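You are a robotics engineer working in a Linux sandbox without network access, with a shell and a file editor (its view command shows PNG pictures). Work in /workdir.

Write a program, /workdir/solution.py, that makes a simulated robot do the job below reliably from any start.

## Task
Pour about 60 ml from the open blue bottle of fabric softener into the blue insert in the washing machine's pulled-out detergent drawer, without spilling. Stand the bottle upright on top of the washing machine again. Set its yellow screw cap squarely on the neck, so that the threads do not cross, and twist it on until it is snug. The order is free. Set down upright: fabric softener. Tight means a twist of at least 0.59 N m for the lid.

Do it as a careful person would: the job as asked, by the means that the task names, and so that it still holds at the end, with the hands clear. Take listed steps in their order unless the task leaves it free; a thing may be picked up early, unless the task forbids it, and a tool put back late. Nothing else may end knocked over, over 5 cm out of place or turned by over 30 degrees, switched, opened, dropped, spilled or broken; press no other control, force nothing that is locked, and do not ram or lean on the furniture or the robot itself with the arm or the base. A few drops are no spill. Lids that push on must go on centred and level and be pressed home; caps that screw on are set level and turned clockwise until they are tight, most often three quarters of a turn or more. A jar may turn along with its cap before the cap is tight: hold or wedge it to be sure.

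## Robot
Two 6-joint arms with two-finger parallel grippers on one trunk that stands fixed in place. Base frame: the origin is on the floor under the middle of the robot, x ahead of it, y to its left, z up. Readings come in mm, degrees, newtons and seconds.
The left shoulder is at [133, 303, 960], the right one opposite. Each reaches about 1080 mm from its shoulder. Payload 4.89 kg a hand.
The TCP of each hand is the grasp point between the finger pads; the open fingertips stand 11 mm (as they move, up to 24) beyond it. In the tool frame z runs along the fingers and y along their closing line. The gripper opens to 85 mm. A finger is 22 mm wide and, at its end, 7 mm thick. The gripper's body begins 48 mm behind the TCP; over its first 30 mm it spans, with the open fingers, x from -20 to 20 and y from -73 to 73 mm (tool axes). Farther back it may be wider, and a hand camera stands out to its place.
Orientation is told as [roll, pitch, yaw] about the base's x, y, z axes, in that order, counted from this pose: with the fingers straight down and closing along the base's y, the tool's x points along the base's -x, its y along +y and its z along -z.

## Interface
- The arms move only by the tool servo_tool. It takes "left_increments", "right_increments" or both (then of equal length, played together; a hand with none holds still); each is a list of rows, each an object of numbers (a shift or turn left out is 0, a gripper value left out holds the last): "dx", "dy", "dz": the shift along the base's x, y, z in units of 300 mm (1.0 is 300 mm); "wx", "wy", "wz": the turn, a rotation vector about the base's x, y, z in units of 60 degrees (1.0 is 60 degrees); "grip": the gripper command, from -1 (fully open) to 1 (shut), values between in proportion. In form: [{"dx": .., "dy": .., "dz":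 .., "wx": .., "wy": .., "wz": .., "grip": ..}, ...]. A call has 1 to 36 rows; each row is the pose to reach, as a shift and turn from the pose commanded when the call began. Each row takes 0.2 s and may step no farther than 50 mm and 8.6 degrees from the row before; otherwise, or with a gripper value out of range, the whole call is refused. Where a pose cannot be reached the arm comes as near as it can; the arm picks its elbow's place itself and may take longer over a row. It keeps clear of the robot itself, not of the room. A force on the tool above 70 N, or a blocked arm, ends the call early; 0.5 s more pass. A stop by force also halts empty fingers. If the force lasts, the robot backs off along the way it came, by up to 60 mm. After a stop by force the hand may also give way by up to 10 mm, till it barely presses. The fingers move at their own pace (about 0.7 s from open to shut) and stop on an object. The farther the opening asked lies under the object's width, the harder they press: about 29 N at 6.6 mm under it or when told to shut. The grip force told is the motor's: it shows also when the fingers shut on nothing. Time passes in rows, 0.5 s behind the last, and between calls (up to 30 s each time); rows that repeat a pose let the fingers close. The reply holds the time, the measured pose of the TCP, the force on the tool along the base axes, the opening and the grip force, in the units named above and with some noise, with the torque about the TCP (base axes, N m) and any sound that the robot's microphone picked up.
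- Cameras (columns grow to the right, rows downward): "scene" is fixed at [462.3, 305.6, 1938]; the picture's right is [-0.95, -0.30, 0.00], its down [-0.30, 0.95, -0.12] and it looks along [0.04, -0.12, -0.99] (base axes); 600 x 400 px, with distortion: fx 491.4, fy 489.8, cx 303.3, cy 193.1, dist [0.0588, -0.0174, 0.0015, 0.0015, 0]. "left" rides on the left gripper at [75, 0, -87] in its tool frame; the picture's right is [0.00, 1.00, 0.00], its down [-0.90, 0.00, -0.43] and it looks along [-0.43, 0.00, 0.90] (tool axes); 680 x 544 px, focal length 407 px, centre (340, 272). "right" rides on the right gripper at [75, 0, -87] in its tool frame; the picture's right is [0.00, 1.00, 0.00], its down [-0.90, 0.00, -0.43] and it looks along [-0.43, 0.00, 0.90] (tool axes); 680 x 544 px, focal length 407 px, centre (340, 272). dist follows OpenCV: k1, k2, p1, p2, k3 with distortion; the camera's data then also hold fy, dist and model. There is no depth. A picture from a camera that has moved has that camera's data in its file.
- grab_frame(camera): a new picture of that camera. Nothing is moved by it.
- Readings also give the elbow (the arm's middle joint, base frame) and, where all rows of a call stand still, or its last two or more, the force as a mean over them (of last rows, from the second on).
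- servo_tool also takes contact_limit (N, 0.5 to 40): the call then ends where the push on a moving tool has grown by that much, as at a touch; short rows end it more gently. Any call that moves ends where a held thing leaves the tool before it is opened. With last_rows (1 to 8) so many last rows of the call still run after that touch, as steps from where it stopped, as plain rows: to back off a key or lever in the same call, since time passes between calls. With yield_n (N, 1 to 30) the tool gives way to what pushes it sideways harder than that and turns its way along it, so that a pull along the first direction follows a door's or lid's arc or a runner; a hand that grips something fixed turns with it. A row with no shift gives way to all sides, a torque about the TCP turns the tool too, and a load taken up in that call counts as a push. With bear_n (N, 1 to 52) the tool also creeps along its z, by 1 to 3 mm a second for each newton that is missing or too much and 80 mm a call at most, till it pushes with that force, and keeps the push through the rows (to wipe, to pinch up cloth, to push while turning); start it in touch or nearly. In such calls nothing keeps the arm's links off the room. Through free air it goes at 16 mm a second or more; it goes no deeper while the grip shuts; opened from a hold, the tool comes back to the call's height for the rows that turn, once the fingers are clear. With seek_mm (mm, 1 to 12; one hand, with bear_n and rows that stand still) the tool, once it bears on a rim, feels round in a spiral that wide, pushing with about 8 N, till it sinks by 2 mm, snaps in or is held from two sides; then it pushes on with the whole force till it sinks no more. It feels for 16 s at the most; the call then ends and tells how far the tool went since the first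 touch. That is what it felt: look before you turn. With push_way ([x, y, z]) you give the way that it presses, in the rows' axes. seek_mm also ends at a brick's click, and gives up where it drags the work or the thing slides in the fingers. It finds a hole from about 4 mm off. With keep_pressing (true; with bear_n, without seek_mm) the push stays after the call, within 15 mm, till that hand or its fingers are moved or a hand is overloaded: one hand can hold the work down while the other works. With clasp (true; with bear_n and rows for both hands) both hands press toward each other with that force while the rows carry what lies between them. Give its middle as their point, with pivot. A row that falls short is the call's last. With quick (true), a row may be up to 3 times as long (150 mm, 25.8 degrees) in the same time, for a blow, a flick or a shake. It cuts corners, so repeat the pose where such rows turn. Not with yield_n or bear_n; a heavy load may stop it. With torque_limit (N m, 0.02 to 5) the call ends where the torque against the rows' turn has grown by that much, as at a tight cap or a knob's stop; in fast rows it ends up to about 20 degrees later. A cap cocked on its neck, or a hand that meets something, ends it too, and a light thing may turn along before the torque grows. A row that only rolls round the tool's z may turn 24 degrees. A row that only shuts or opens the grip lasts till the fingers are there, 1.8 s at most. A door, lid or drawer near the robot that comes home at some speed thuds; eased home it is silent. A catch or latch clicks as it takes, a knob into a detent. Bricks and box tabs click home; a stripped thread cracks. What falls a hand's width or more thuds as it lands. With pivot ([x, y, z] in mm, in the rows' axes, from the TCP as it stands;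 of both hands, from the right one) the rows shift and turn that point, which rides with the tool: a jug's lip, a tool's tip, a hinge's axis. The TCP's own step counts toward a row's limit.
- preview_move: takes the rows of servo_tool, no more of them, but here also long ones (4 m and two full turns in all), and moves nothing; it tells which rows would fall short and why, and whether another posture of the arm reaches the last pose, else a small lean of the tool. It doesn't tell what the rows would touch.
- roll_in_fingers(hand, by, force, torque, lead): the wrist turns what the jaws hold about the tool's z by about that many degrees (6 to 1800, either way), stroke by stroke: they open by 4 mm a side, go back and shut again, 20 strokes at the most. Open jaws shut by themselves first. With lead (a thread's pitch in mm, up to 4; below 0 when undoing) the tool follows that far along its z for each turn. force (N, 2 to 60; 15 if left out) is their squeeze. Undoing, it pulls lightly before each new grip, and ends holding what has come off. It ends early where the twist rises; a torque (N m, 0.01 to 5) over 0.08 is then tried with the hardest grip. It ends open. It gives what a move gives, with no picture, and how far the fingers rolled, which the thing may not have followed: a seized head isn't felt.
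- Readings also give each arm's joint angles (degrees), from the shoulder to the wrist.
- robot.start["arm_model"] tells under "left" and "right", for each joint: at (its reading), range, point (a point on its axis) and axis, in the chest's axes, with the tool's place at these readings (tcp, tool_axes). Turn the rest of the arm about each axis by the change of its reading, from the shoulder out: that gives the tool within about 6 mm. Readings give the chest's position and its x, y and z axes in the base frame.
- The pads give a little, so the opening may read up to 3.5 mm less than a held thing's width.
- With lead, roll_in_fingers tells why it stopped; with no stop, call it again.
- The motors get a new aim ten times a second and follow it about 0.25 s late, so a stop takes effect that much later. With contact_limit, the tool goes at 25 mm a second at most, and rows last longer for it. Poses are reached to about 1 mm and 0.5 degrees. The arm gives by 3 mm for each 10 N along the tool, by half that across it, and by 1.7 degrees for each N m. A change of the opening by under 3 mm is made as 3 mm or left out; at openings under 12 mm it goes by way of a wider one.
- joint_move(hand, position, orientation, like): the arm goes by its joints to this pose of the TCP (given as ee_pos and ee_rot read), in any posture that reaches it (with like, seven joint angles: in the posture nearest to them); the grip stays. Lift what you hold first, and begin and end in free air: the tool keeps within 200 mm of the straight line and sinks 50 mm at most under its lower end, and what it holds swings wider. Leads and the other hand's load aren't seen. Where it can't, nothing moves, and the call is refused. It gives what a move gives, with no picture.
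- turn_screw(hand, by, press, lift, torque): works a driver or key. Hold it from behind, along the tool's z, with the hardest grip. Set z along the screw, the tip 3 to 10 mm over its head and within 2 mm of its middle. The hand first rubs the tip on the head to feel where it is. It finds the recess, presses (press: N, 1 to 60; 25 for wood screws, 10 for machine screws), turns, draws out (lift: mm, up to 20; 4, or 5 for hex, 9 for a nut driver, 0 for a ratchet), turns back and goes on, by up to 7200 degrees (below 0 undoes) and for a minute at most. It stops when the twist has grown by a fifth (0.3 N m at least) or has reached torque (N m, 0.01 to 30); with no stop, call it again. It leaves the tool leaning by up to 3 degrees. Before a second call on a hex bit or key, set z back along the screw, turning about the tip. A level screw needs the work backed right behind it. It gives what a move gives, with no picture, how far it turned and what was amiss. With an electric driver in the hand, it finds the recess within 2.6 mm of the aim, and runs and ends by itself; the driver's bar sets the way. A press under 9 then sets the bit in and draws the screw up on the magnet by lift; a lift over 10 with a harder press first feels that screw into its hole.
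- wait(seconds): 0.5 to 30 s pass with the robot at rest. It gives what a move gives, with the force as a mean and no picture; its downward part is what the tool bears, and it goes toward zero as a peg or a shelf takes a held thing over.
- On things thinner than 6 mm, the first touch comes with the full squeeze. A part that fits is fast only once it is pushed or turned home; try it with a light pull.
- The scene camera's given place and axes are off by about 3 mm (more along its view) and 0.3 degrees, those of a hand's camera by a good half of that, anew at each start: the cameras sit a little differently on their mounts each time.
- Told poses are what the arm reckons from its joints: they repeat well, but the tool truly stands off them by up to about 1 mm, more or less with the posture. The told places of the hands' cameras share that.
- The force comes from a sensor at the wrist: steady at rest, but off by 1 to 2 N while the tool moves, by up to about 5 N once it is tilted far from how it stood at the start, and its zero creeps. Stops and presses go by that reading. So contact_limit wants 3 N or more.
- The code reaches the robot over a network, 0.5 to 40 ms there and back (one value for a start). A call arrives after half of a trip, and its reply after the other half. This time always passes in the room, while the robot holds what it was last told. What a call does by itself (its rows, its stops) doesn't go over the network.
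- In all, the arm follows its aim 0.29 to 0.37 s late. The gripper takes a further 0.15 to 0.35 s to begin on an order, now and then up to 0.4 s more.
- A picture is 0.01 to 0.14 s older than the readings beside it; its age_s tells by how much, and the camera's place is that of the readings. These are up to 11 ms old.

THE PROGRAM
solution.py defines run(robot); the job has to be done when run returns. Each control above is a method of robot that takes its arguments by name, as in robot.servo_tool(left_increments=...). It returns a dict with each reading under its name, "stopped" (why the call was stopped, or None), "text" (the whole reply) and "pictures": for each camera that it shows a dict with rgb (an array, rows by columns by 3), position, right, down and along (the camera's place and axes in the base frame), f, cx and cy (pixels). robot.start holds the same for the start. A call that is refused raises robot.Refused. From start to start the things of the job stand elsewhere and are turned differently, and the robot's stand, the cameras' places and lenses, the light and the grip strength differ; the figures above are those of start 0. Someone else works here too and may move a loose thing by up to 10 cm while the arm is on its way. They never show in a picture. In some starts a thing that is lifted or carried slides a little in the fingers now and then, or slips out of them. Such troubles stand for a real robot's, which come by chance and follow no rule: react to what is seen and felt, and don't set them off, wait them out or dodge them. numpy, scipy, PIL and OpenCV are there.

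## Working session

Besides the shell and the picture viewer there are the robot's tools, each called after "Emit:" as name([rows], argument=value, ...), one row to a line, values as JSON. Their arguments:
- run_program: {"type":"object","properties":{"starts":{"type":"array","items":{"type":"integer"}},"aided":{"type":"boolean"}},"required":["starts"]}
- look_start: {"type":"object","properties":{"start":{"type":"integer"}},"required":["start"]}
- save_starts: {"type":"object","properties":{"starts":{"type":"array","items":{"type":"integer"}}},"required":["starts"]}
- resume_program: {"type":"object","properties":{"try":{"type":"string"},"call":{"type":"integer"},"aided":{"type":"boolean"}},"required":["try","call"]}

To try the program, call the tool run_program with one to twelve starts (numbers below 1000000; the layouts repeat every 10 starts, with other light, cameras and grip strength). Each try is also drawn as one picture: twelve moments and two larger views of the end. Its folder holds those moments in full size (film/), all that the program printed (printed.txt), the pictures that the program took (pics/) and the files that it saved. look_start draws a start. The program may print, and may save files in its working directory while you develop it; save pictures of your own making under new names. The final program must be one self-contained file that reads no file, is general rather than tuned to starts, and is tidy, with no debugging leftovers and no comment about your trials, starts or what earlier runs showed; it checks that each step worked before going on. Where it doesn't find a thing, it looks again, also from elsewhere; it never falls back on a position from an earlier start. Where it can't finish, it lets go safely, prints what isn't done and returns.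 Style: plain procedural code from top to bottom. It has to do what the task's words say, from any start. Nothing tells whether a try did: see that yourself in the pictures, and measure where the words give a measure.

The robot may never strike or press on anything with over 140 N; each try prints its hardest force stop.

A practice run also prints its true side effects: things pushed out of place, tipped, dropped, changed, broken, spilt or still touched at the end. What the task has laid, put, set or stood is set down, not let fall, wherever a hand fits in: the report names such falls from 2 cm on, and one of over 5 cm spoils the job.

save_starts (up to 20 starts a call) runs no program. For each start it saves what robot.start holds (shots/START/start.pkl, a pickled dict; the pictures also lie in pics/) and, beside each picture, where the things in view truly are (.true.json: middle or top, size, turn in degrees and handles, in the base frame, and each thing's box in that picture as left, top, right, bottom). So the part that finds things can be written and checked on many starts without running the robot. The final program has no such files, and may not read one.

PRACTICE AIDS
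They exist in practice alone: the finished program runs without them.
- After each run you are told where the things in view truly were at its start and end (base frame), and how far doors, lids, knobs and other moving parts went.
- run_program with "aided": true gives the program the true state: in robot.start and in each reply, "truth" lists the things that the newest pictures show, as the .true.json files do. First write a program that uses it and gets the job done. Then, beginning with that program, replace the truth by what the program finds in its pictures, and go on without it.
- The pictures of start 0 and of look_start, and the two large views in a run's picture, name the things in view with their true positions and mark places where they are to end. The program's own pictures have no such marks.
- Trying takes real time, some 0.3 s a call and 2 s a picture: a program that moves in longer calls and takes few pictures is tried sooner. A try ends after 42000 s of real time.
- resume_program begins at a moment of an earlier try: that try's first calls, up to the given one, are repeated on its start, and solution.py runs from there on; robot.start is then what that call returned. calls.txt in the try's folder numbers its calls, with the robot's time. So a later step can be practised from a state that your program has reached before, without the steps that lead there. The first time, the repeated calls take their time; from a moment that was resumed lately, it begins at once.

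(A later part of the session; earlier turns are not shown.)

```bash
cd /workdir && cat src/a_base.py src/b_see.py
```

```text
"""Pour fabric softener into the washing machine's drawer, stand the bottle back and screw its cap on.

One hand (the holder) grips the bottle from the side, pours by rolling and steadies the bottle afterwards.
The other (the capper) works from above: it watches, turns the bottle by its neck if need be, and fits the cap.
Units are mm, degrees, N and s. Poses are 4 x 4 matrices in the base frame; `w` holds what is known of the world.
"""
import warnings
from itertools import islice, product
from types import SimpleNamespace

import cv2
import numpy as np
from scipy.optimize import least_squares
from scipy.spatial.transform import Rotation

warnings.filterwarnings('ignore', 'Gimbal lock')     # a level hand has many equal sets of Euler angles

HANDS = ('right', 'left')
UP = np.array([0., 0., 1.])

DOSE = 60.              # ml
TWIST = 0.78            # N m, safely above the 0.59 that counts as tight
TOP = 850.              # height of the washing machine's top
INSERT_FOOT = 741.      # height of the drawer's floor
MOUTH = 237.            # heights over the bottle's foot: the mouth as it shows in pictures,
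RIM = 263.              # the rim that the cap meets and the liquid runs over,
NECK = 244.             # and where the neck is gripped from above
CAP_HALF = 18.          # half the cap's height; its frame lies at its middle, with z toward its closed end
CAP_RADIUS = 24.2
CAP_SEAT = 11.          # how far the cap's middle sinks under the rim before the thread takes it
SHORT = 10.             # a grip from above stays this far short of the spot that it is meant for

# Boxes in the machine's frame: origin under its front left corner, x along the front, y toward the wall.
FURNITURE = np.array([[[0, 0, 0], [1200, 500, TOP]],               # washing machine and dryer
                      [[197, -50, 0], [1200, 0, 815]],             # their dials and doors
                      [[15, -200, 0], [197, -148, 817]],           # the drawer's front and handle
                      [[-3000, -3000, 0], [3000, 3000, 797]],      # the drawer and all else that is low
                      [[-3000, 500, 0], [3000, 3000, 3000]]])      # the wall
MAST = np.array([[-115, -35, 0], [-45, 35, 2000]])                 # on the robot's trunk, in the base frame
# Upright cylinders (x, radius, height) that enclose each loose thing with room to spare.
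BULK = {'bottle': [(-23, 42, 215), (23, 42, 215), (0, 28, RIM + 3)], 'cap': [(0, 36, 26)],
        'soap': [(0, 39, 140), (0, 28, 186)]}


class Trouble(Exception):
    """A step did not work out."""


# ---------------------------------------------------------------- geometry

def turn(axis, degrees):
    return Rotation.from_rotvec(np.radians(degrees) * np.asarray(axis, float)).as_matrix()


def pose(position, axes=np.eye(3)):
    frame = np.eye(4)
    frame[:3, :3], frame[:3, 3] = axes, position
    return frame


def standing(x, y, yaw=0., z=TOP):
    return pose([x, y, z], turn(UP, yaw))


def resting(x, y, yaw=0., tip=0):
    """The cap's pose on the top: upright (tip 0), lying with its closed end to the yaw (90) or upside down (180)."""
    return pose([x, y, TOP + (CAP_RADIUS if tip == 90 else CAP_HALF)], turn(UP, yaw) @ turn([0, 1, 0], tip))


def tip_of(frame):
    return np.degrees(np.arccos(np.clip(frame[2, 2], -1, 1)))


def lies(cap):
    return 45 < tip_of(cap) < 135


def yaw_of(frame):
    return np.degrees(np.arctan2(frame[1, 0], frame[0, 0]))


def place(frames, points):
    """Points given in each of the frames, in the frames' parent."""
    return np.asarray(points, float) @ np.swapaxes(frames[..., :3, :3], -1, -2) + frames[..., None, :3, 3]


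def raised(frame, height):
    return pose(height * UP) @ frame


def backed(tool, distance):
    """The tool's pose drawn back along its fingers."""
    return tool @ pose([0, 0, -distance])


def from_above(position, yaw, lean=0.):
    """A pose with the fingers down, leaning toward the yaw that the hand's camera faces."""
    return pose(position, turn(UP, yaw) @ turn([0, 1, 0], 180 - lean))


def difference(a, b):
    """Shift and rotation vector that lead from pose a to pose b."""
    return b[:3, 3] - a[:3, 3], np.degrees(Rotation.from_matrix(b[:3, :3] @ a[:3, :3].T).as_rotvec())


def distance(a, b):
    return np.linalg.norm(a[:3, 3] - b[:3, 3])


def between(a, b, parts):
    """Poses at these parts of the straight way from a to b."""
    shift, rotation = difference(a, b)
    frames = np.tile(a, (len(parts), 1, 1))
    frames[:, :3, :3] = turn(np.outer(parts, rotation), 1) @ a[:3, :3]
    frames[:, :3, 3] += np.outer(parts, shift)
    return frames


def eased(steps):
    """Parts of a way, from rest to rest, none of which is longer than the steps-th part."""
    count = int(np.pi / 2 * steps) + 1
    return (1 - np.cos(np.pi * np.arange(1, count + 1) / count)) / 2


def route(*poses, step=45.):
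    """Poses on straight lines through the given ones, at most step mm and a sixth as many degrees apart."""
    legs = []
    for a, b in zip(poses, poses[1:]):
        shift, rotation = np.linalg.norm(difference(a, b), axis=1)
        legs.append(between(a, b, eased(max(shift, 6 * rotation) / step)))
    return np.concatenate(legs)


def rings(sections, squareness=1., count=24):
    """Points on level ovals, each given as (height, half length, half width)."""
    angle = np.linspace(0, 2 * np.pi, count, endpoint=False)
    x, y = (np.sign(v) * np.abs(v) ** (1 / squareness) for v in (np.cos(angle), np.sin(angle)))
    return np.vstack([np.column_stack([a * x, b * y, np.full(count, z)]) for z, a, b in sections])


SIDE_GRIP = pose([-10, 0, 110], [[0, 0, 1], [0, -1, 0], [1, 0, 0]])    # the holder's tool in the bottle's frame
BOTTLE_HULL = rings([(0, 56, 33), (70, 56, 33), (135, 56, 33), (195, 56, 33), (230, 23, 23), (RIM, 23, 23)], 1.3, 12)
CAP_HULL = rings([(z, CAP_RADIUS, CAP_RADIUS) for z in (-CAP_HALF, CAP_HALF)], count=8)
HULLS = {'bottle': BOTTLE_HULL, 'cap': CAP_HULL}


# ---------------------------------------------------------------- the arms

SHOULDER = np.array([60., -420., 960.])     # of the right arm; the left arm is its mirror image
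UPPER_ARM, FOREARM, WRIST_SIDE, WRIST_LINK, HAND_LENGTH = 425., 392., 134., 100., 242.
JOINT_LIMITS = np.array([[-165, -90, 20, -60, 22, -170], [165, 105, 146, 265, 135, 170]])
# Spheres (x, y, z, radius) round the gripper and its camera, in the tool's frame.
HAND_SPHERES = np.array([[0, 0, -95, 46], [85, 0, -100, 34], [-50, 0, -75, 28], [0, 46, -66, 30], [0, -46, -66, 30],
                         [0, 48, -40, 28], [0, -48, -40, 28], [0, 44, 2, 15], [0, -44, 2, 15]], float)
HAND_CAMERA = pose([75, 0, -87], turn([0, 1, 0], -25.5) @ turn(UP, 90))       # x to its right, z along its view
TRUNK_END, FOREARM_END, WRIST_END = 7, 12, 17       # where these parts end in the list of an arm's spheres


def mirror(hand):
    return np.array([1., 1. if hand == 'right' else -1., 1.])


def dot(a, b):
    return (a * b).sum(-1)


def joints_for(hand, tools, wrist):
    """Joint angles for tool poses, elbow up, NaN where out of reach. wrist is the sign of the fifth joint."""
    tools = np.asarray(tools).reshape(-1, 4, 4)
    x, z, tcp = (tools[:, :3, k] * mirror(hand) for k in (0, 2, 3))
    centre = tcp - HAND_LENGTH * z - SHOULDER
    with np.errstate(invalid='ignore', divide='ignore'):
        pan = np.arctan2(centre[:, 1], centre[:, 0]) - np.arcsin(WRIST_SIDE / np.hypot(centre[:, 0], centre[:, 1]))
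        out = np.column_stack([np.cos(pan), np.sin(pan), 0 * pan])
        side = np.cross(UP, out)
        bend = wrist * np.arccos(dot(z, side))
        link = np.cross(z, side) / np.sin(bend)[:, None]
        end = centre - WRIST_LINK * link
        far, high = dot(end, out), end[:, 2]
        elbow = np.arccos((far ** 2 + high ** 2 - UPPER_ARM ** 2 - FOREARM ** 2) / (2 * UPPER_ARM * FOREARM))
        lift = np.arctan2(far, high) - np.arctan2(FOREARM * np.sin(elbow), UPPER_ARM + FOREARM * np.cos(elbow))
        nod = (lift + elbow - np.arctan2(-link[:, 2], dot(link, out)) + 1.3) % (2 * np.pi) - 1.3
        roll = np.arctan2(-dot(x, np.cross(z, link)), -dot(x, link))
    return np.degrees(np.column_stack([pan, lift, elbow, nod, bend, roll]))


def arm_spheres(hand, joints, load=()):
    """Centres (one set for each row of joints) and radii of spheres round the arm, its hand and the load."""
    pan, lift, elbow, nod, bend, roll = np.radians(np.atleast_2d(joints)).T[:, :, None]
    out = np.hstack([np.cos(pan), np.sin(pan), 0 * pan])
    side = np.cross(UP, out)
    upper, fore, link, across = (out * np.sin(a) + UP * np.cos(a) for a in
                                 (lift, lift + elbow, lift + elbow - nod + np.pi / 2, lift + elbow - nod + np.pi))
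    z = across * np.sin(bend) + side * np.cos(bend)
    x = -link * np.cos(roll) - np.cross(z, link) * np.sin(roll)
    knee = SHOULDER + UPPER_ARM * upper
    end = knee + FOREARM * fore
    centre = end + WRIST_SIDE * side + WRIST_LINK * link
    spheres = [(SHOULDER + 0 * z, 90), (SHOULDER - 100 * UP + 0 * z, 90)]
    spheres += [(SHOULDER + 138 * side + t * UPPER_ARM * upper, 78) for t in (0, .25, .5, .75, 1)]
    spheres += [(knee + 7 * side + t * FOREARM * fore, r) for t, r in ((0, 75), (.2, 60), (.4, 60), (.6, 60), (.8, 60))]
    spheres += [(end - 5 * side, 72), (end + WRIST_SIDE * side - 12 * link, 67), (centre - 12 * z, 63),
                (centre + 50 * z, 55), (centre + 100 * z, 55)]
    x, z, tcp = x * mirror(hand), z * mirror(hand), (centre + HAND_LENGTH * z) * mirror(hand)
    carried = np.vstack([HAND_SPHERES, *load])
    centres = np.concatenate([np.stack([c for c, _ in spheres], 1) * mirror(hand),
                              tcp[:, None] + carried[:, :3] @ np.stack([x, np.cross(z, x), z], 1)], 1)
    return centres, np.r_[[r for _, r in spheres], carried[:, 3]]


def tools_for(hand, joints):
    """The tool's pose for each row of joints, from where the ends of its axes and its origin go."""
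    points = arm_spheres(hand, joints, [np.eye(4)])[0][:, -4:]
    return np.array([pose(ends[3], (ends[:3] - ends[3]).T) for ends in points])


def load_of(hull, grip, margin):
    """Spheres round a held thing, in the tool's frame. grip is the tool's pose in the thing's frame."""
    return [np.column_stack([place(np.linalg.inv(grip), hull), np.full(len(hull), margin)])]


def sphere_gap(a, b):
    """Least gap between two sets of spheres, for each row of the first."""
    square = dot(a[0], a[0])[:, :, None] + dot(b[0], b[0])[:, None] - 2 * a[0] @ np.swapaxes(b[0], 1, 2)
    return (np.sqrt(np.abs(square)) - a[1][:, None] - b[1]).min((1, 2))


def box_gap(points, box):
    beyond = np.maximum(box[0] - points, points - box[1])
    return np.linalg.norm(np.maximum(beyond, 0), axis=-1) + np.minimum(beyond.max(-1), 0)


def room_round(w, hand, joints, things, load=()):
    """For each row of joints, the room that the arm keeps from the furniture, the things and itself."""
    centres, radii = arm_spheres(hand, joints, load)
    local = place(np.linalg.inv(w.machine), centres)
    gaps = [box_gap(local, box) for box in FURNITURE] + [box_gap(centres, MAST)]
    for name, frame in things.items():
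        for x, radius, height in BULK[name]:
            offset = centres - place(frame, [[x, 0, 0]])
            aside, above = np.hypot(offset[..., 0], offset[..., 1]) - radius, offset[..., 2] - height
            gaps.append(np.hypot(np.maximum(aside, 0), np.maximum(above, 0)))
    room = (np.min(gaps, 0) - radii)[:, TRUNK_END - 3:].min(1)
    for near, far in ((TRUNK_END, FOREARM_END), (FOREARM_END, WRIST_END)):
        room = np.minimum(room, sphere_gap((centres[:, :near], radii[:near]), (centres[:, far:], radii[far:])))
    return room


def clearance(w, hand, joints, things, load=()):
    """The room round the arm or its distance from joint limits and singular postures, whichever is less."""
    angles = np.array(joints)
    angles[:, 4] = np.abs(angles[:, 4])
    slack = 3 * np.minimum(angles - JOINT_LIMITS[0], JOINT_LIMITS[1] - angles).min(1)
    slopes = np.radians(np.cumsum(angles[:, 1:4] * [1, 1, -1], 1) + [0, 0, 90])
    reach = np.sin(slopes) @ [UPPER_ARM, FOREARM, WRIST_LINK]
    return np.nan_to_num(np.min([room_round(w, hand, joints, things, load), slack, reach - 100], 0), nan=-1000.)


def swept(hand, joints, load=()):
    """All the spheres that an arm passes through, as one set."""
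    centres, radii = arm_spheres(hand, joints, load)
    return centres.reshape(1, -1, 3), np.tile(radii, len(centres))


def other(hand):
    return 'left' if hand == 'right' else 'right'


def without(w, *names):
    """The things on the top that are in the way, leaving out those named."""
    return {name: frame for name, frame in w.things.items() if name in BULK and name not in names}


def tool_of(w, hand):
    axes = Rotation.from_euler('xyz', w.reply[hand + '_ee_rot'], degrees=True).as_matrix()
    return pose(w.reply[hand + '_ee_pos'], axes @ np.diag([-1., 1., -1.]))


def joints_of(w, hand):
    return np.delete(w.reply[hand + '_joint angles'], 2)[None]


def wrist_of(w, hand):
    return np.sign(joints_of(w, hand)[0, 4])


def body_of(w, hand):
    return arm_spheres(hand, joints_of(w, hand))


def is_holding(w, hand):
    return w.reply[hand + '_finger_gap'] > 20 and w.reply[hand + '_grasp_force'] > 8


def busy_arm(w, hand):
    """The other arm's spheres if it holds something and so cannot make way for this hand, else None."""
    return body_of(w, other(hand)) if is_holding(w, other(hand)) else None


# ---------------------------------------------------------------- seeing

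# For each thing: range of hue, least saturation, least brightness, height of its frame, and its outline.
# The standing bottle mirrors the white top, so that it shows slimmer than when it is lifted.
MOUTH_RING = rings([(MOUTH, 21.8, 21.8)])
STANDING_BODY = rings([(2, 49.5, 19), (40, 51.5, 21), (130, 54.6, 28.5), (150, 55, 30.7), (170, 54, 30.8)], 1.3)
LIFTED_BODY = rings([(2, 48, 28.5), (12, 55.5, 33), (151, 57.5, 31), (170, 55.5, 31)], 1.3)
LOOKS = {
    'bottle': ((216, 250), .40, .03, TOP, np.vstack([MOUTH_RING, STANDING_BODY])),
    'lifted bottle': ((212, 250), .20, .12, TOP, np.vstack([MOUTH_RING, LIFTED_BODY])),
    'cap': ((33, 64), .50, .10, TOP + CAP_HALF, rings([(-18, 24.4, 24.4), (15, 24.5, 24.5), (18, 23, 23)], count=40)),
    'soap': ((85, 160), .18, .10, TOP, rings([(2, 29, 29), (128, 28.5, 28.5)])),
    'insert': ((190, 216), .30, .08, INSERT_FOOT, rings([(6, 52, 52), (50, 55, 55)], 4.5, 32)),
}
COMPASS = rings([(0, 1, 1)], count=32)[:, :2].T


def project(picture, points):
    offset = np.asarray(points) - picture['position']
    depth = np.maximum(offset @ picture['along'], 1.)
    x, y = (np.clip(offset @ picture[axis] / depth, -1.5, 1.5) for axis in ('right', 'down'))
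    k1, k2, p1, p2, k3 = picture.get('dist', np.zeros(5))
    r2 = x * x + y * y
    gain = 1 + r2 * (k1 + r2 * (k2 + r2 * k3))
    x, y = x * gain + 2 * p1 * x * y + p2 * (r2 + 2 * x * x), y * gain + p1 * (r2 + 2 * y * y) + 2 * p2 * x * y
    return np.stack([picture['cx'] + picture['f'] * x, picture['cy'] + picture.get('fy', picture['f']) * y], -1)


def on_level(picture, pixel, z):
    """The point at height z that a pixel shows, lens distortion aside."""
    x, y = (np.asarray(pixel) - [picture['cx'], picture['cy']]) / picture['f']
    ray = x * np.array(picture['right']) + y * np.array(picture['down']) + picture['along']
    return picture['position'] + ray * (z - picture['position'][2]) / ray[2]


def pixels_per_mm(picture, point):
    return picture['f'] / max((point - np.array(picture['position'])) @ picture['along'], 30.)


def outline_mask(picture, points, grow=0):
    mask = np.zeros(picture['rgb'].shape[:2], np.uint8)
    cv2.fillConvexPoly(mask, cv2.convexHull(np.round(project(picture, points)).astype(np.int32)), 1)
    return cv2.dilate(mask, np.ones((2 * grow + 1, 2 * grow + 1), np.uint8)) > 0


def hsv_of(picture):
    smooth = cv2.GaussianBlur(np.asarray(picture['rgb'], np.float32) / 255, (3, 3), 0)
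    return cv2.split(cv2.cvtColor(smooth, cv2.COLOR_RGB2HSV))


def without_specks(mask):
    return cv2.morphologyEx(mask.astype(np.uint8), cv2.MORPH_OPEN, np.ones((3, 3), np.uint8)) > 0


def colour_mask(picture, name):
    (low, high), least_saturation, least_value = LOOKS[name][:3]
    hue, saturation, value = hsv_of(picture)
    return without_specks((hue > low) & (hue < high) & (saturation > least_saturation) & (value > least_value))


def vivid_part(picture, name, blob, share):
    """The pixels of a thing's hue in and beside a blob whose colour is at least this share as strong as the blob's.

    That takes in the thing where it looks pale, but not its tinted shadow or its reflections.
    """
    (low, high), (hue, saturation, value) = LOOKS[name][0], hsv_of(picture)
    span = 1 + 2 * int(np.sqrt(blob.sum()) / 4)
    beside = cv2.dilate(blob.astype(np.uint8), np.ones((span, span)))
    strength = saturation * value * (hue > low - 3) * (hue < high + 2) * beside
    return without_specks(strength > share * np.percentile(strength[blob], 90))


def tips_of(mask):
    """The pixel of a mask that lies farthest out, for each direction of the compass."""
    hull = cv2.convexHull(np.argwhere(mask)[:, ::-1].astype(np.int32))[:, 0]
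    return hull[(hull @ COMPASS).argmax(0)]


def fit_outline(picture, mask, shape, frame_for, guesses, doubtful=False):
    """Fit a shape's convex outline to a mask, which may go on into a doubtful area.

    frame_for makes the shape's pose from the numbers sought. Returns the pose and the share of the outline that agrees.
    """
    tips = tips_of(mask)
    least, most = dot(tips, COMPASS.T), dot(tips_of(mask | doubtful), COMPASS.T)
    whole = ((tips > 1) & (tips < np.array(mask.shape[::-1]) - 2)).all(1)

    def misfit(numbers):
        reach = (project(picture, place(frame_for(numbers), shape)) @ COMPASS).max(0) - .5
        return whole * (reach - np.clip(reach, least, most))

    rough = [least_squares(misfit, guess, loss='soft_l1', f_scale=2., max_nfev=25).x for guess in guesses]
    best = min((least_squares(misfit, start, loss='cauchy', max_nfev=25) for start in rough), key=lambda fit: fit.cost)
    frame = frame_for(best.x)
    tolerance = 1.2 + 1.5 * pixels_per_mm(picture, place(frame, shape).mean(0))
    return frame, np.mean(whole & (np.abs(best.fun) < tolerance))


def plausible(w, name, frame):
    """Whether a thing of this kind can be at this place."""
    if w.machine is None:
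        return np.hypot(*frame[:2, 3]) < 1200
    x, y = (np.linalg.inv(w.machine) @ frame)[:2, 3]
    return (20 < x < 200 and -150 < y < 20) if name == 'insert' else (0 < x < 800 and 0 < y < 500)


def cap_from(w, picture, blob, x, y):
    """The pose and fit of a cap at rest: its outline tells if it lies, and its dark inside which end is open."""
    def fitted(tip, yaws):
        """The camera's place is least sure along its view, so the fit may shift by some mm that way."""
        def frame_for(n):
            return pose(7 * np.tanh(n[3] / 7) * along) @ resting(*n[:2], n[2] * (tip > 0), tip)

        frame, share = fit_outline(picture, whole, LOOKS['cap'][4], frame_for, [(x, y, yaw, 0) for yaw in yaws])
        return pose((resting(x, y, 0, tip)[2, 3] - frame[2, 3]) / along[2] * along) @ frame, share

    along, value, whole = np.array(picture['along']), hsv_of(picture)[2], vivid_part(picture, 'cap', blob, .32)
    if not whole.any():
        return resting(x, y), 0.
    on_end, lying = fitted(0, [0]), fitted(90, [0, 60, 120])
    cap, share = lying if lying[1] > on_end[1] + .12 else on_end
    facing = cap[:3, 2] @ (picture['position'] - cap[:3, 3]) / distance(cap, pose(picture['position']))
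    end = outline_mask(picture, place(cap, rings([(np.sign(facing) * CAP_HALF, 15, 15)])))
    if end.any() and abs(facing) > .28:
        reverse = (np.median(value[end]) < .45 * np.percentile(value[blob], 90)) == (facing > 0)
    else:
        reverse = w.things.get('cap', cap)[:3, 2] @ cap[:3, 2] < 0
    return cap @ pose([0, 0, 0], turn([1, 0, 0], 180 * reverse)), share


def sightings(w, picture, name):
    """Poses at which a picture shows the thing, each with the share of its outline that fits, the best first."""
    foot, shape = LOOKS[name][3:]
    mask = colour_mask(picture, name)
    if name == 'cap' and 'bottle' in w.things:
        mask &= ~outline_mask(picture, place(w.things['bottle'], LOOKS['bottle'][4]), 2)
    middle = foot + .6 * shape[:, 2].max()
    scale = picture['f'] / max(picture['position'][2] - middle, 100.)
    bridge = 1 + 2 * int(scale * (40 if name == 'soap' else 4))
    count, labels, _, _ = cv2.connectedComponentsWithStats(cv2.dilate(mask.astype(np.uint8), np.ones((bridge, bridge))))
    found = []
    for label in range(1, count):
        blob = mask & (labels == label)
        if blob.sum() < 40:
            continue
        x, y, _ = on_level(picture, np.argwhere(blob).mean(0)[::-1], middle)
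        if blob.sum() < .15 * outline_mask(picture, place(standing(x, y, 0, foot), shape)).sum():
            continue
        guesses = [(x, y, yaw) for yaw in {'bottle': (0, 60, 120), 'insert': (0, 30, 60)}.get(name, (0,))]
        frame, share = (cap_from(w, picture, blob, x, y) if name == 'cap'
                        else fit_outline(picture, blob, shape, lambda n: standing(*n, foot), guesses))
        if share > .4 and plausible(w, name, frame):
            found.append((share, frame))
    return sorted(found, key=lambda sighting: -sighting[0])


def machine_from(picture, insert):
    """The machine's frame and how well it fits, from the front and left edges of its top beside the insert."""
    span = np.arange(-700., 700., 2.)
    x, y = np.meshgrid(insert[0, 3] + span, insert[1, 3] + span)
    pixels = project(picture, np.stack([x, y, np.full_like(x, TOP)], -1)).astype(np.float32)
    _, saturation, value = hsv_of(picture)
    white = np.log(value * (1 - saturation) + .05)
    plan = cv2.remap(white, pixels[..., 0], pixels[..., 1], cv2.INTER_LINEAR, borderValue=np.nan)
    front, left = np.arange(10., 560., 14.), np.arange(10., 460., 14.)
    edge = np.vstack([np.column_stack([front, 0 * front]), np.column_stack([0 * left, left])])
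    inward = np.repeat([[0., 8.], [8., 0.]], [len(front), len(left)], 0)
    corners = -np.mgrid[70:146:4, -112:1:4].reshape(2, -1).T
    best = (-1., None)
    for yaw in np.arange(0., 360., 1.5):
        axes = turn(UP, yaw)[:2, :2]
        inner, outer = (np.round(((corners[:, None] + edge + k * inward) @ axes.T - span[0]) / 2).astype(int)
                        for k in (1, -1))
        step = plan[inner[..., 1], inner[..., 0]] - plan[outer[..., 1], outer[..., 0]]
        score = np.nan_to_num(np.tanh(step / .4)).mean(1)
        if score.max() > best[0]:
            best = (score.max(), standing(*(insert[:2, 3] + axes @ corners[score.argmax()]), yaw, 0))
    return best


def best_sighting(w, pictures, name, least=.4):
    found = [sighting for picture in pictures for sighting in sightings(w, picture, name) if sighting[0] > least]
    return max(found, key=lambda sighting: sighting[0])[1] if found else None


def mouth_in(picture, bottle):
    """The middle of the bottle's mouth, from the edge of the dark disc that it shows; None if there is no such disc."""
    ring, radii = rings([(0, 1, 1)], count=60), np.arange(14., 29., .2)
    centre = place(bottle, [[0, 0, MOUTH]])[0]
    brightness = np.log(hsv_of(picture)[2] + .1)
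    for _ in range(2):
        pixels = project(picture, centre + ring[:, None] * radii[:, None]).astype(np.float32)
        profile = cv2.remap(brightness, pixels[..., 0], pixels[..., 1], cv2.INTER_LINEAR)
        edge = (centre + ring * radii[3:-3][(profile[:, 6:] - profile[:, :-6]).argmax(1), None])[:, :2]
        fit = least_squares(lambda n: np.linalg.norm(edge - n[:2], axis=1) - n[2], [*centre[:2], 21.],
                            loss='cauchy', f_scale=.3)
        centre[:2] = fit.x[:2]
    return centre if np.mean(np.abs(fit.fun) < .8) > .6 and abs(fit.x[2] - 21.3) < 1.8 else None


def seen_near(picture, name, expected, frame_for, least=.45, neighbour=None):
    """The pose of a thing near its expected pose, with the three freedoms of frame_for; None if it is not there.

    Within the outline of the neighbour's points the picture does not count.
    """
    shape = LOOKS[name][4]
    points = place(expected, shape)
    near = outline_mask(picture, points, int(25 * pixels_per_mm(picture, points.mean(0))))
    doubtful = near & (neighbour is not None and outline_mask(picture, neighbour, 2))
    mask = colour_mask(picture, name) & near & ~doubtful
    if mask.any():
        mask = vivid_part(picture, name, mask, .32 if name == 'lifted bottle' else .45) & ~doubtful
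    if mask.sum() < 200:
        return None
    frame, share = fit_outline(picture, mask, shape, lambda n: expected @ frame_for(n), [np.zeros(3)], doubtful)
    return frame if share > least else None
```

```bash
cd /workdir && cat src/c_plan.py src/d_move.py
```

```text
# ---------------------------------------------------------------- planning

TILTS = np.arange(0., 111., 5.)
APPROACH = 125.         # a hand starts this far from its grip
CARRY = 25.             # the holder carries the bottle this high over the top,
HOP = 19.               # and a hand from above moves a thing this high over it
LEANS = (0, 10, -10, 20, -20, 35, -35, 45, -45)     # a hand from above may lean to reach farther or past an obstacle
# The grips on the cap (their leans, the room round them) that the holder should leave free, from the most to none.
DEMANDS = ([((0,), 9)], [((0,), 2), (LEANS, 9)], [(LEANS, 9)], [(LEANS, 2)], [])


def room_for(w, hand, joints, things, load=(), avoid=None):
    """The clearance at each row of joints, also from the other arm's spheres if they are to be avoided."""
    room = clearance(w, hand, joints, things, load)
    return room if avoid is None else np.fmin(room, sphere_gap(arm_spheres(hand, joints, load), avoid) - w.caution)


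def room_at(w, hand, wrist, tools, things, load=(), avoid=None):
    """The joints for tool poses and the clearance at each."""
    joints = joints_for(hand, tools, wrist)
    return joints, room_for(w, hand, joints, things, load, avoid)


def stays_clear(room):
    """Whether the room along a way is enough: as much as at its ends, and growing if it begins in a tight place."""
    least = max(min(0, room[0], room[-1]), -15)
    return np.all(room >= np.minimum(least, room[0] + 2 * np.arange(len(room))) - 3)


def way_between(w, hand, wrist, start, goal, things, load=(), avoid=None, step=45.):
    """Rows of joints that take the tool from start to goal straight, over the things or by a point aside. Else None."""
    def detours():
        yield []
        for height in (1050, 1190, 1270):
            yield [raised(end, height - end[2, 3]) for end in (start, goal) if end[2, 3] < height - 10]
        shifts = sorted(np.mgrid[-240:241:80, -240:241:80, 0:241:80].reshape(3, -1).T, key=np.linalg.norm)
        points = np.array([pose(shift) for shift in shifts]) @ between(start, goal, [.5])
        yield from points[room_at(w, hand, wrist, points, things, load, avoid)[1] > 5][:30, None]

    for detour in detours():
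        joints, room = room_at(w, hand, wrist, [start, *route(start, *detour, goal, step=step)], things, load, avoid)
        if np.abs(np.diff(joints, axis=0)).max() < 40 and stays_clear(room):
            return joints[1:]
    return None


def joint_route(hand, a, b):
    """Rows of joints on the straight line from a to b, so close that the tool can step from one to the next."""
    tools = tools_for(hand, np.linspace(a, b, 21))
    steps = np.linalg.norm([difference(*pair) for pair in zip(tools, tools[1:])], axis=2) / [44, 7.5]
    return a + np.outer(eased(20 * steps.max()), b - a)


def joint_way(w, hand, goal, things, avoid):
    """Rows of joints that take an empty hand to the goal's joints by way of one of many scattered postures. Else None.

    If the wrist has to change to its other posture, it does so there, by its bend alone.
    """
    def is_clear(a, b):
        return stays_clear(room_for(w, hand, np.linspace(a, b, 3 + int(np.abs(b - a).max() / 3)), things, (), avoid))

    start, rng = joints_of(w, hand)[0], np.random.default_rng(0)
    if room_for(w, hand, goal[None], things, (), avoid)[0] < -15:
        return None
    firsts = start + rng.random((4000, 1)) * (goal - start) + rng.normal(0, [30, 25, 25, 50, 35, 50], (4000, 6))
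    firsts[:, 4] = np.sign(start[4]) * (np.abs(firsts[:, 4]) if start[4] * goal[4] > 0 else 32)
    seconds = firsts * [1, 1, 1, 1, np.sign(start[4] * goal[4]), 1]
    room = np.minimum(*(room_for(w, hand, joints, things, (), avoid) for joints in (firsts, seconds)))
    length = (np.abs(firsts - start) + np.abs(goal - seconds)) @ [3, 3, 2, 1, 1, .5]
    for k in np.argsort(length):
        if room[k] > 25 and is_clear(goal, seconds[k]) and is_clear(start, firsts[k]):
            return np.vstack([joint_route(hand, start, firsts[k]), seconds[k], joint_route(hand, seconds[k], goal)])
    return None


def way_to(w, hand, goal, things, wrist, avoid, load=(), step=45.):
    """Rows of joints that take a hand from where it is to a goal, a load without swinging it. Else None."""
    way = None
    if wrist_of(w, hand) == wrist:
        way = way_between(w, hand, wrist, tool_of(w, hand), goal, things, load, avoid, step)
    if way is None and not load:
        way = joint_way(w, hand, joints_for(hand, goal, wrist)[0], things, avoid)
    return way


def grips_from_above(w, hand, spot, things, avoid=None, leans=(0,), least=0, yaws=range(0, 360, 15)):
    """Clear poses for gripping at a spot from above, the most comfortable first."""
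    for lean in leans:
        grips = backed(np.array([from_above(spot, yaw, lean) for yaw in yaws]), SHORT)
        joints, room = room_at(w, hand, 1, grips, things, (), avoid)
        for back in (30, 60, 90, APPROACH):
            room = np.minimum(room, room_at(w, hand, 1, backed(grips, back), things, (), avoid)[1])
        order = np.argsort(np.abs(joints[:, 5]) / 20 - np.minimum(room, 12))
        yield from grips[order][room[order] >= least]


def pouring_pose(pour, tilt):
    """The bottle's pose at a tilt, with its lip over the aim."""
    axes = turn(UP, pour.yaw) @ turn([1, 0, 0], -pour.side * tilt)
    lip = np.r_[pour.aim[:2] - 8 * pour.side * turn(UP, pour.yaw)[:2, 1], np.interp(tilt, TILTS, pour.heights)]
    return pose(lip - axes @ [0, 21 * pour.side, RIM], axes)


def pouring_aim(w):
    """The middle of that part of the insert which is not under the machine's front."""
    x, y = (np.linalg.inv(w.machine) @ w.things['insert'])[:2, 3]
    return place(w.machine, [[x, min(y, (y - 58) / 2), 0]])[0]


def pour_options(w, holder):
    """Ways for a hand to pour, each with the lowest lip heights that keep everything clear, the best first."""
    load, things, aim, options = load_of(BOTTLE_HULL, SIDE_GRIP, 16), without(w, 'bottle'), pouring_aim(w), []
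    for yaw in yaw_of(w.machine) + np.arange(0, 360, 15):
        for side, wrist in ((1, -1), (-1, -1), (1, 1), (-1, 1)):
            pour = SimpleNamespace(holder=holder, wrist=wrist, yaw=yaw, side=side, aim=aim, heights=0 * TILTS)
            bottles = np.array([pouring_pose(pour, tilt) for tilt in TILTS])
            pour.heights += np.interp(TILTS, [0, 40], [TOP + CARRY, 825]) - place(bottles, BOTTLE_HULL)[..., 2].min(1)
            for _ in range(12):
                tools = bottles @ SIDE_GRIP
                tools[:, 2, 3] += pour.heights
                joints = joints_for(holder, tools, wrist)
                if not np.abs(joints[0, 5]) < 90:
                    break
                room = clearance(w, holder, joints, things, load)
                if room.min() >= 0:
                    pour.heights[TILTS >= 85] = pour.heights[TILTS >= 85].max()
                    pour.heights = np.maximum.accumulate(pour.heights[::-1])[::-1]
                    strain = np.abs(joints[:, 2] - 100).max() - min(np.abs(joints[:, 4]).min(), 45)
                    pour.cost = pour.heights[-1] + strain
                    options.append(pour)
                    break
                pour.heights += 8 * (room < 0)
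    return sorted(options, key=lambda option: option.cost)


def station_room(w, pour, bottles):
    """For bottles standing so, the room for the holder to grip them from the side and the capper from above."""
    capper, things = other(pour.holder), without(w, 'bottle')
    shoulder = SHOULDER * mirror(capper)
    necks = np.array([from_above(foot + RIM * UP, np.degrees(np.arctan2(*(foot - shoulder)[1::-1])))
                      for foot in bottles[:, :3, 3]])
    room = np.full(len(bottles), 30.)
    for back in (0, APPROACH):
        holding = joints_for(pour.holder, backed(bottles @ SIDE_GRIP, back), pour.wrist)
        capping = joints_for(capper, backed(necks, back), 1)
        room = np.min([room, clearance(w, pour.holder, holding, things), clearance(w, capper, capping, things),
                       sphere_gap(arm_spheres(pour.holder, holding), arm_spheres(capper, capping))], 0)
    for frame in things.values():
        room = np.minimum(room, np.linalg.norm(bottles[:, :2, 3] - frame[:2, 3], axis=1) - 125)
    return np.nan_to_num(room, nan=-1000.)


def leads_to_pour(w, pour, bottle):
    """Whether the holder can carry the bottle between this place and the insert."""
    return way_between(w, pour.holder, pour.wrist, raised(bottle, CARRY) @ SIDE_GRIP, pouring_pose(pour, 0) @ SIDE_GRIP,
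                       without(w, 'bottle'), load_of(BOTTLE_HULL, SIDE_GRIP, 10)) is not None


def stations(w, pour, near, demands=DEMANDS):
    """Places well within the top where the holder can stand the bottle and the capper close it, the best first.

    Beside the holder and the bottle they leave the capper the grips on the cap that one of the demands asks for.
    """
    def leaves_grip(bottle, leans, least):
        centres, radii = arm_spheres(pour.holder, joints_for(pour.holder, bottle @ SIDE_GRIP, pour.wrist),
                                     load_of(BOTTLE_HULL[::3], SIDE_GRIP, 5))
        grips = grips_from_above(w, other(pour.holder), w.things['cap'][:3, 3], dict(without(w, 'cap'), bottle=bottle),
                                 (centres, radii + least), leans, least)
        return next(grips, None) is not None

    bottles = np.array([w.machine @ standing(x, y, yaw) for x in range(90, 491, 40) for y in range(120, 341, 36)
                        for yaw in range(0, 360, 15)])
    room = station_room(w, pour, bottles)
    twist = np.degrees(np.arccos(np.clip(bottles[:, :3, 0] @ turn(UP, pour.yaw)[:, 0], -1, 1)))
    order = np.argsort(np.linalg.norm(bottles[:, :2, 3] - near[:2], axis=1) / 25 + twist / 6 - room)
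    for demand in demands:
        for bottle in bottles[order][room[order] >= 0][:200]:
            if all(leaves_grip(bottle, *need) for need in demand) and leads_to_pour(w, pour, bottle):
                yield bottle


def pour_sweep(pour):
    joints = joints_for(pour.holder, [pouring_pose(pour, tilt) @ SIDE_GRIP for tilt in TILTS[::2]], pour.wrist)
    return swept(pour.holder, joints, load_of(BOTTLE_HULL, SIDE_GRIP, 25))


def watch_poses(w, pour):
    """Poses clear of the pouring arm from which the capper sees the insert and the tilted bottle, and what each costs.

    A pose costs more the more of them is outside the picture or hidden, and the higher it is.
    """
    bottle = pouring_pose(pour, 70)
    tools = np.array([pose(pour.aim, from_above(pour.aim, yaw)[:3, :3]) for yaw in range(0, 360, 30)])
    shifts = np.tile(np.eye(4), (324, 1, 1))
    shifts[:, :3, 3] = np.mgrid[-240:241:60, -240:241:60, 1030:1271:80].reshape(3, -1).T
    tools = (shifts[:, None] @ tools).reshape(-1, 4, 4)
    cameras = tools @ HAND_CAMERA
    sights = np.vstack([place(bottle, LOOKS['lifted bottle'][4][::3]),
                        place(w.things['insert'], LOOKS['insert'][4][::3])])
    x, y, depth = place(np.linalg.inv(cameras), sights).T
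    x, y = np.abs(x / depth), y / depth
    shown = (x < .78) & (y > -.6) & (y < np.where(x < .3, .45, .1))      # the fingers fill the lower corners
    behind_front = np.maximum((np.linalg.inv(w.machine) @ cameras)[:, 1, 3] + 20, 0)
    behind_holder = np.maximum(-(np.linalg.inv(bottle) @ cameras)[:, 0, 3] - 80, 0)
    aslant = np.linalg.norm(cameras[:, :2, 3] - pour.aim[:2], axis=1)
    cost = 1500 * (1 - shown.mean(0)) + 2 * behind_front + behind_holder + (aslant + tools[:, 2, 3] - 1030) / 2
    best = np.argsort(cost)[:400]
    best = best[room_at(w, other(pour.holder), 1, tools[best], without(w, 'bottle'), (), pour_sweep(pour))[1] >= 5]
    return tools[best], cost[best]


def choose_pour(w):
    """The holder and its way of pouring: the best that has a station on the top to go with it."""
    options = [option for hand in HANDS for option in pour_options(w, hand)[:8]]
    for pour in options:
        pour.cost += min([*watch_poses(w, pour)[1], 600]) / 4
    for demand in ([((0,), 2)], *DEMANDS[-2:]):
        for pour in sorted(options, key=lambda option: option.cost):
            if next(stations(w, pour, pour.aim, [demand]), None) is not None:
                return pour
    raise Trouble('found no way to reach both the bottle and the insert')


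def cap_grips(w, hands, cap, leans, least=0):
    """Each hand's clear grips on a resting cap. A lying one is taken round its wall or across its ends."""
    yaws = yaw_of(cap[:, 2:]) + np.arange(0, 360, 90) if lies(cap) else range(0, 360, 15)
    return [(hand, grip) for hand in hands
            for grip in grips_from_above(w, hand, cap[:3, 3], without(w, 'cap'), busy_arm(w, hand), leans, least, yaws)]


def readiness(w, hands, cap):
    """A score for a resting cap: being upright counts most, then whether the next step is within reach."""
    if tip_of(cap) < 45:
        next_step = cap_grips(w, [other(w.pour.holder)], cap, (0,), 10)
    else:
        next_step = [grip for _, grip in cap_grips(w, hands, cap, (45, -45), 2)
                     if not lies(cap) or grip[:3, 2] @ cap[:3, 2] < -.5]
    return (2 if next_step else bool(cap_grips(w, hands, cap, (0,), 5))) - round(tip_of(cap) / 30)


def free_spots(w, name):
    """Points well within the top that have room round them for the named thing."""
    spots = place(w.machine, [[x, y, TOP] for x in range(120, 541, 60) for y in range(110, 351, 80)])
    return [spot for spot in spots
            if all(np.hypot(*(spot - frame[:3, 3])[:2]) > 118 for frame in without(w, name).values())]


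def cap_moves(w, hands):
    """Moves (hand, grip, target) of the cap that leave it readier than it is, the best first.

    A hand that takes the cap leaning by 45 degrees and sets it down leaning the other way gives it a quarter turn.
    """
    cap, things, scores, moves = w.things['cap'], without(w, 'cap'), {}, []
    now = readiness(w, hands, cap)
    for hand in hands:
        shifts = [(lean, lean) for lean in LEANS if cap_grips(w, [hand], cap, (lean,))][:2]
        for lean, end_lean in shifts + ([(45, -45), (-45, 45)] if tip_of(cap) > 45 else []):
            ends = [end for spot in free_spots(w, 'cap') for end in grips_from_above(
                w, hand, spot + CAP_HALF * UP, things, busy_arm(w, hand), (end_lean,), 0, range(0, 360, 30))]
            for (_, grip), end in product(cap_grips(w, [hand], cap, (lean,))[:4], ends):
                target = end @ np.linalg.inv(grip) @ cap
                target[2, 3] = TOP + (CAP_RADIUS if lies(target) else CAP_HALF)
                key = tuple(target[:3, 2:].round(1).flat)
                if key not in scores:
                    scores[key] = readiness(w, hands, target)
                if scores[key] > now:
                    effort = np.linalg.norm(difference(grip, end), axis=1) @ [1, 2] + 3 * abs(lean)
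                    effort += 500 * abs(grip[:3, 1] @ cap[:3, 2])       # its ends give a poor hold
                    moves.append((effort - 2000 * scores[key], hand, grip, target))
    return [move[1:] for move in sorted(moves, key=lambda move: move[0])]


def out_of_the_way(w, hands):
    """Places for the bottle, those first that leave the hands the most grips on the cap."""
    def grips_left(bottle):
        imagined = SimpleNamespace(**{**vars(w), 'things': dict(w.things, bottle=bottle)})
        return len(cap_grips(imagined, hands, w.things['cap'], LEANS))

    places = [pose(spot, w.things['bottle'][:3, :3]) for spot in free_spots(w, 'bottle')]
    places = [bottle for bottle in places if distance(bottle, w.things['bottle']) > 70]
    return sorted(places, key=grips_left, reverse=True)


# ---------------------------------------------------------------- moving

OPEN, SHUT = -1., 1.


def increments(start, path):
    """The rows that lead from a pose along a path. A first step that is too long for one row takes two."""
    if any(np.linalg.norm(difference(start, path[0]), axis=1) > [48, 8]):
        path = [*between(start, path[0], [.5]), *path]
    names = ('dx', 'dy', 'dz', 'wx', 'wy', 'wz')
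    steps = (difference(start, frame) for frame in path)
    return [dict(zip(names, np.r_[shift / 300, rotation / 60].tolist())) for shift, rotation in steps]


def servo(w, hand, rows, **options):
    """Play rows with one hand. Returns why the call was stopped, if it was."""
    w.reply = w.robot.servo_tool(**{hand + '_increments': rows}, **options)
    return w.reply['stopped']


def follow(w, hand, path, **options):
    for first in range(0, len(path), 35):
        part = path[first:first + 35]
        stopped = servo(w, hand, increments(tool_of(w, hand), part), **options)
        shift, rotation = difference(tool_of(w, hand), part[-1])
        if stopped or np.linalg.norm(shift) > 8 or np.linalg.norm(rotation) > 4:
            raise Trouble(stopped or f'the {hand} hand fell short of its goal')


def go_along(w, hand, way):
    """Follow rows of joints. Where the wrist changes its posture, a joint move takes it through."""
    for leg in np.split(way, np.flatnonzero(np.diff(np.sign(way[:, 4]))) + 1):
        tools = tools_for(hand, leg)
        if np.sign(leg[0, 4]) != wrist_of(w, hand):
            angles = Rotation.from_matrix(tools[0, :3, :3] @ np.diag([-1., 1., -1.])).as_euler('xyz', degrees=True)
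            w.reply = w.robot.joint_move(hand=hand, position=tools[0, :3, 3].tolist(), orientation=angles.tolist(),
                                         like=np.insert(leg[0], 2, 0).tolist())
            if np.abs(joints_of(w, hand) - leg[0]).max() > 10:
                raise Trouble(f'the {hand} wrist did not turn over')
        follow(w, hand, tools)


def go_straight(w, hand, goal, step=25., **options):
    path = route(tool_of(w, hand), goal, step=step)
    make_way(w, other(hand), swept(hand, joints_for(hand, path, wrist_of(w, hand))))
    follow(w, hand, path, **options)


def set_grip(w, hand, grip):
    """Open or shut the fingers and return their gap."""
    servo(w, hand, [{'grip': grip}])
    return w.reply[hand + '_finger_gap']


def look(w, *cameras):
    return [w.robot.grab_frame(camera=camera)['pictures'][camera] for camera in cameras]


def make_way(w, hand, passing, margin=-10):
    """Move an idle hand to the nearest place that is clear of the spheres that the other arm is to pass through."""
    gap = sphere_gap(body_of(w, hand), passing)[0]
    if is_holding(w, hand) and gap < -10:
        raise Trouble('the arms are in each other\'s way')
    if is_holding(w, hand) or not gap < margin:
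        return
    start, wrist = tool_of(w, hand), wrist_of(w, hand)
    shifts = sorted(np.mgrid[-640:401:80, -720:721:80, 0:361:120].reshape(3, -1).T, key=np.linalg.norm)
    goals = np.array([pose(shift) @ start for shift in shifts])
    joints, room = room_at(w, hand, wrist, goals, without(w))
    free = (goal for goal, row in zip(goals[room > 10], joints[room > 10])
            if sphere_gap(arm_spheres(hand, row), passing)[0] > 30)
    for goal in islice(free, 12):
        way = way_to(w, hand, goal, without(w), wrist, body_of(w, other(hand)))
        if way is not None:
            return go_along(w, hand, way)
    raise Trouble(f'the {hand} hand has no room to make way')


def cleared_way(w, hand, goal, things, wrist=1, load=()):
    """A way for a hand through free air to a goal. The other hand leaves that way if it has to."""
    for avoid in (body_of(w, other(hand)), busy_arm(w, hand)):
        way = way_to(w, hand, goal, things, wrist, avoid, load)
        if way is not None:
            make_way(w, other(hand), swept(hand, way, load), 20 if load else -4)
            return way
    raise Trouble(f'the {hand} hand has no clear way to its goal')


def travel(w, hand, goal, things, wrist=1, load=()):
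    go_along(w, hand, cleared_way(w, hand, goal, things, wrist, load))


def touch_down(w, hand, height):
    """Lower a held thing until it is borne: till a touch with the TCP at the expected height, or three at one place."""
    touches = [np.inf, np.inf]
    for _ in range(10):
        stopped = servo(w, hand, [{'dz': -1.5 * row / 300} for row in range(1, 37)], contact_limit=4)
        if not is_holding(w, hand):
            raise Trouble('the held thing slipped out')
        if stopped:
            touches.append(tool_of(w, hand)[2, 3])
            if abs(touches[-1] - height) < 3 or touches[-3] - touches[-1] < 2:
                del w.lifted[hand]
                return
    raise Trouble('felt no support under the held thing')


def withdraw(w, hand):
    """Open a hand and draw it back from what it held."""
    set_grip(w, hand, OPEN)
    go_straight(w, hand, backed(tool_of(w, hand), APPROACH))
```

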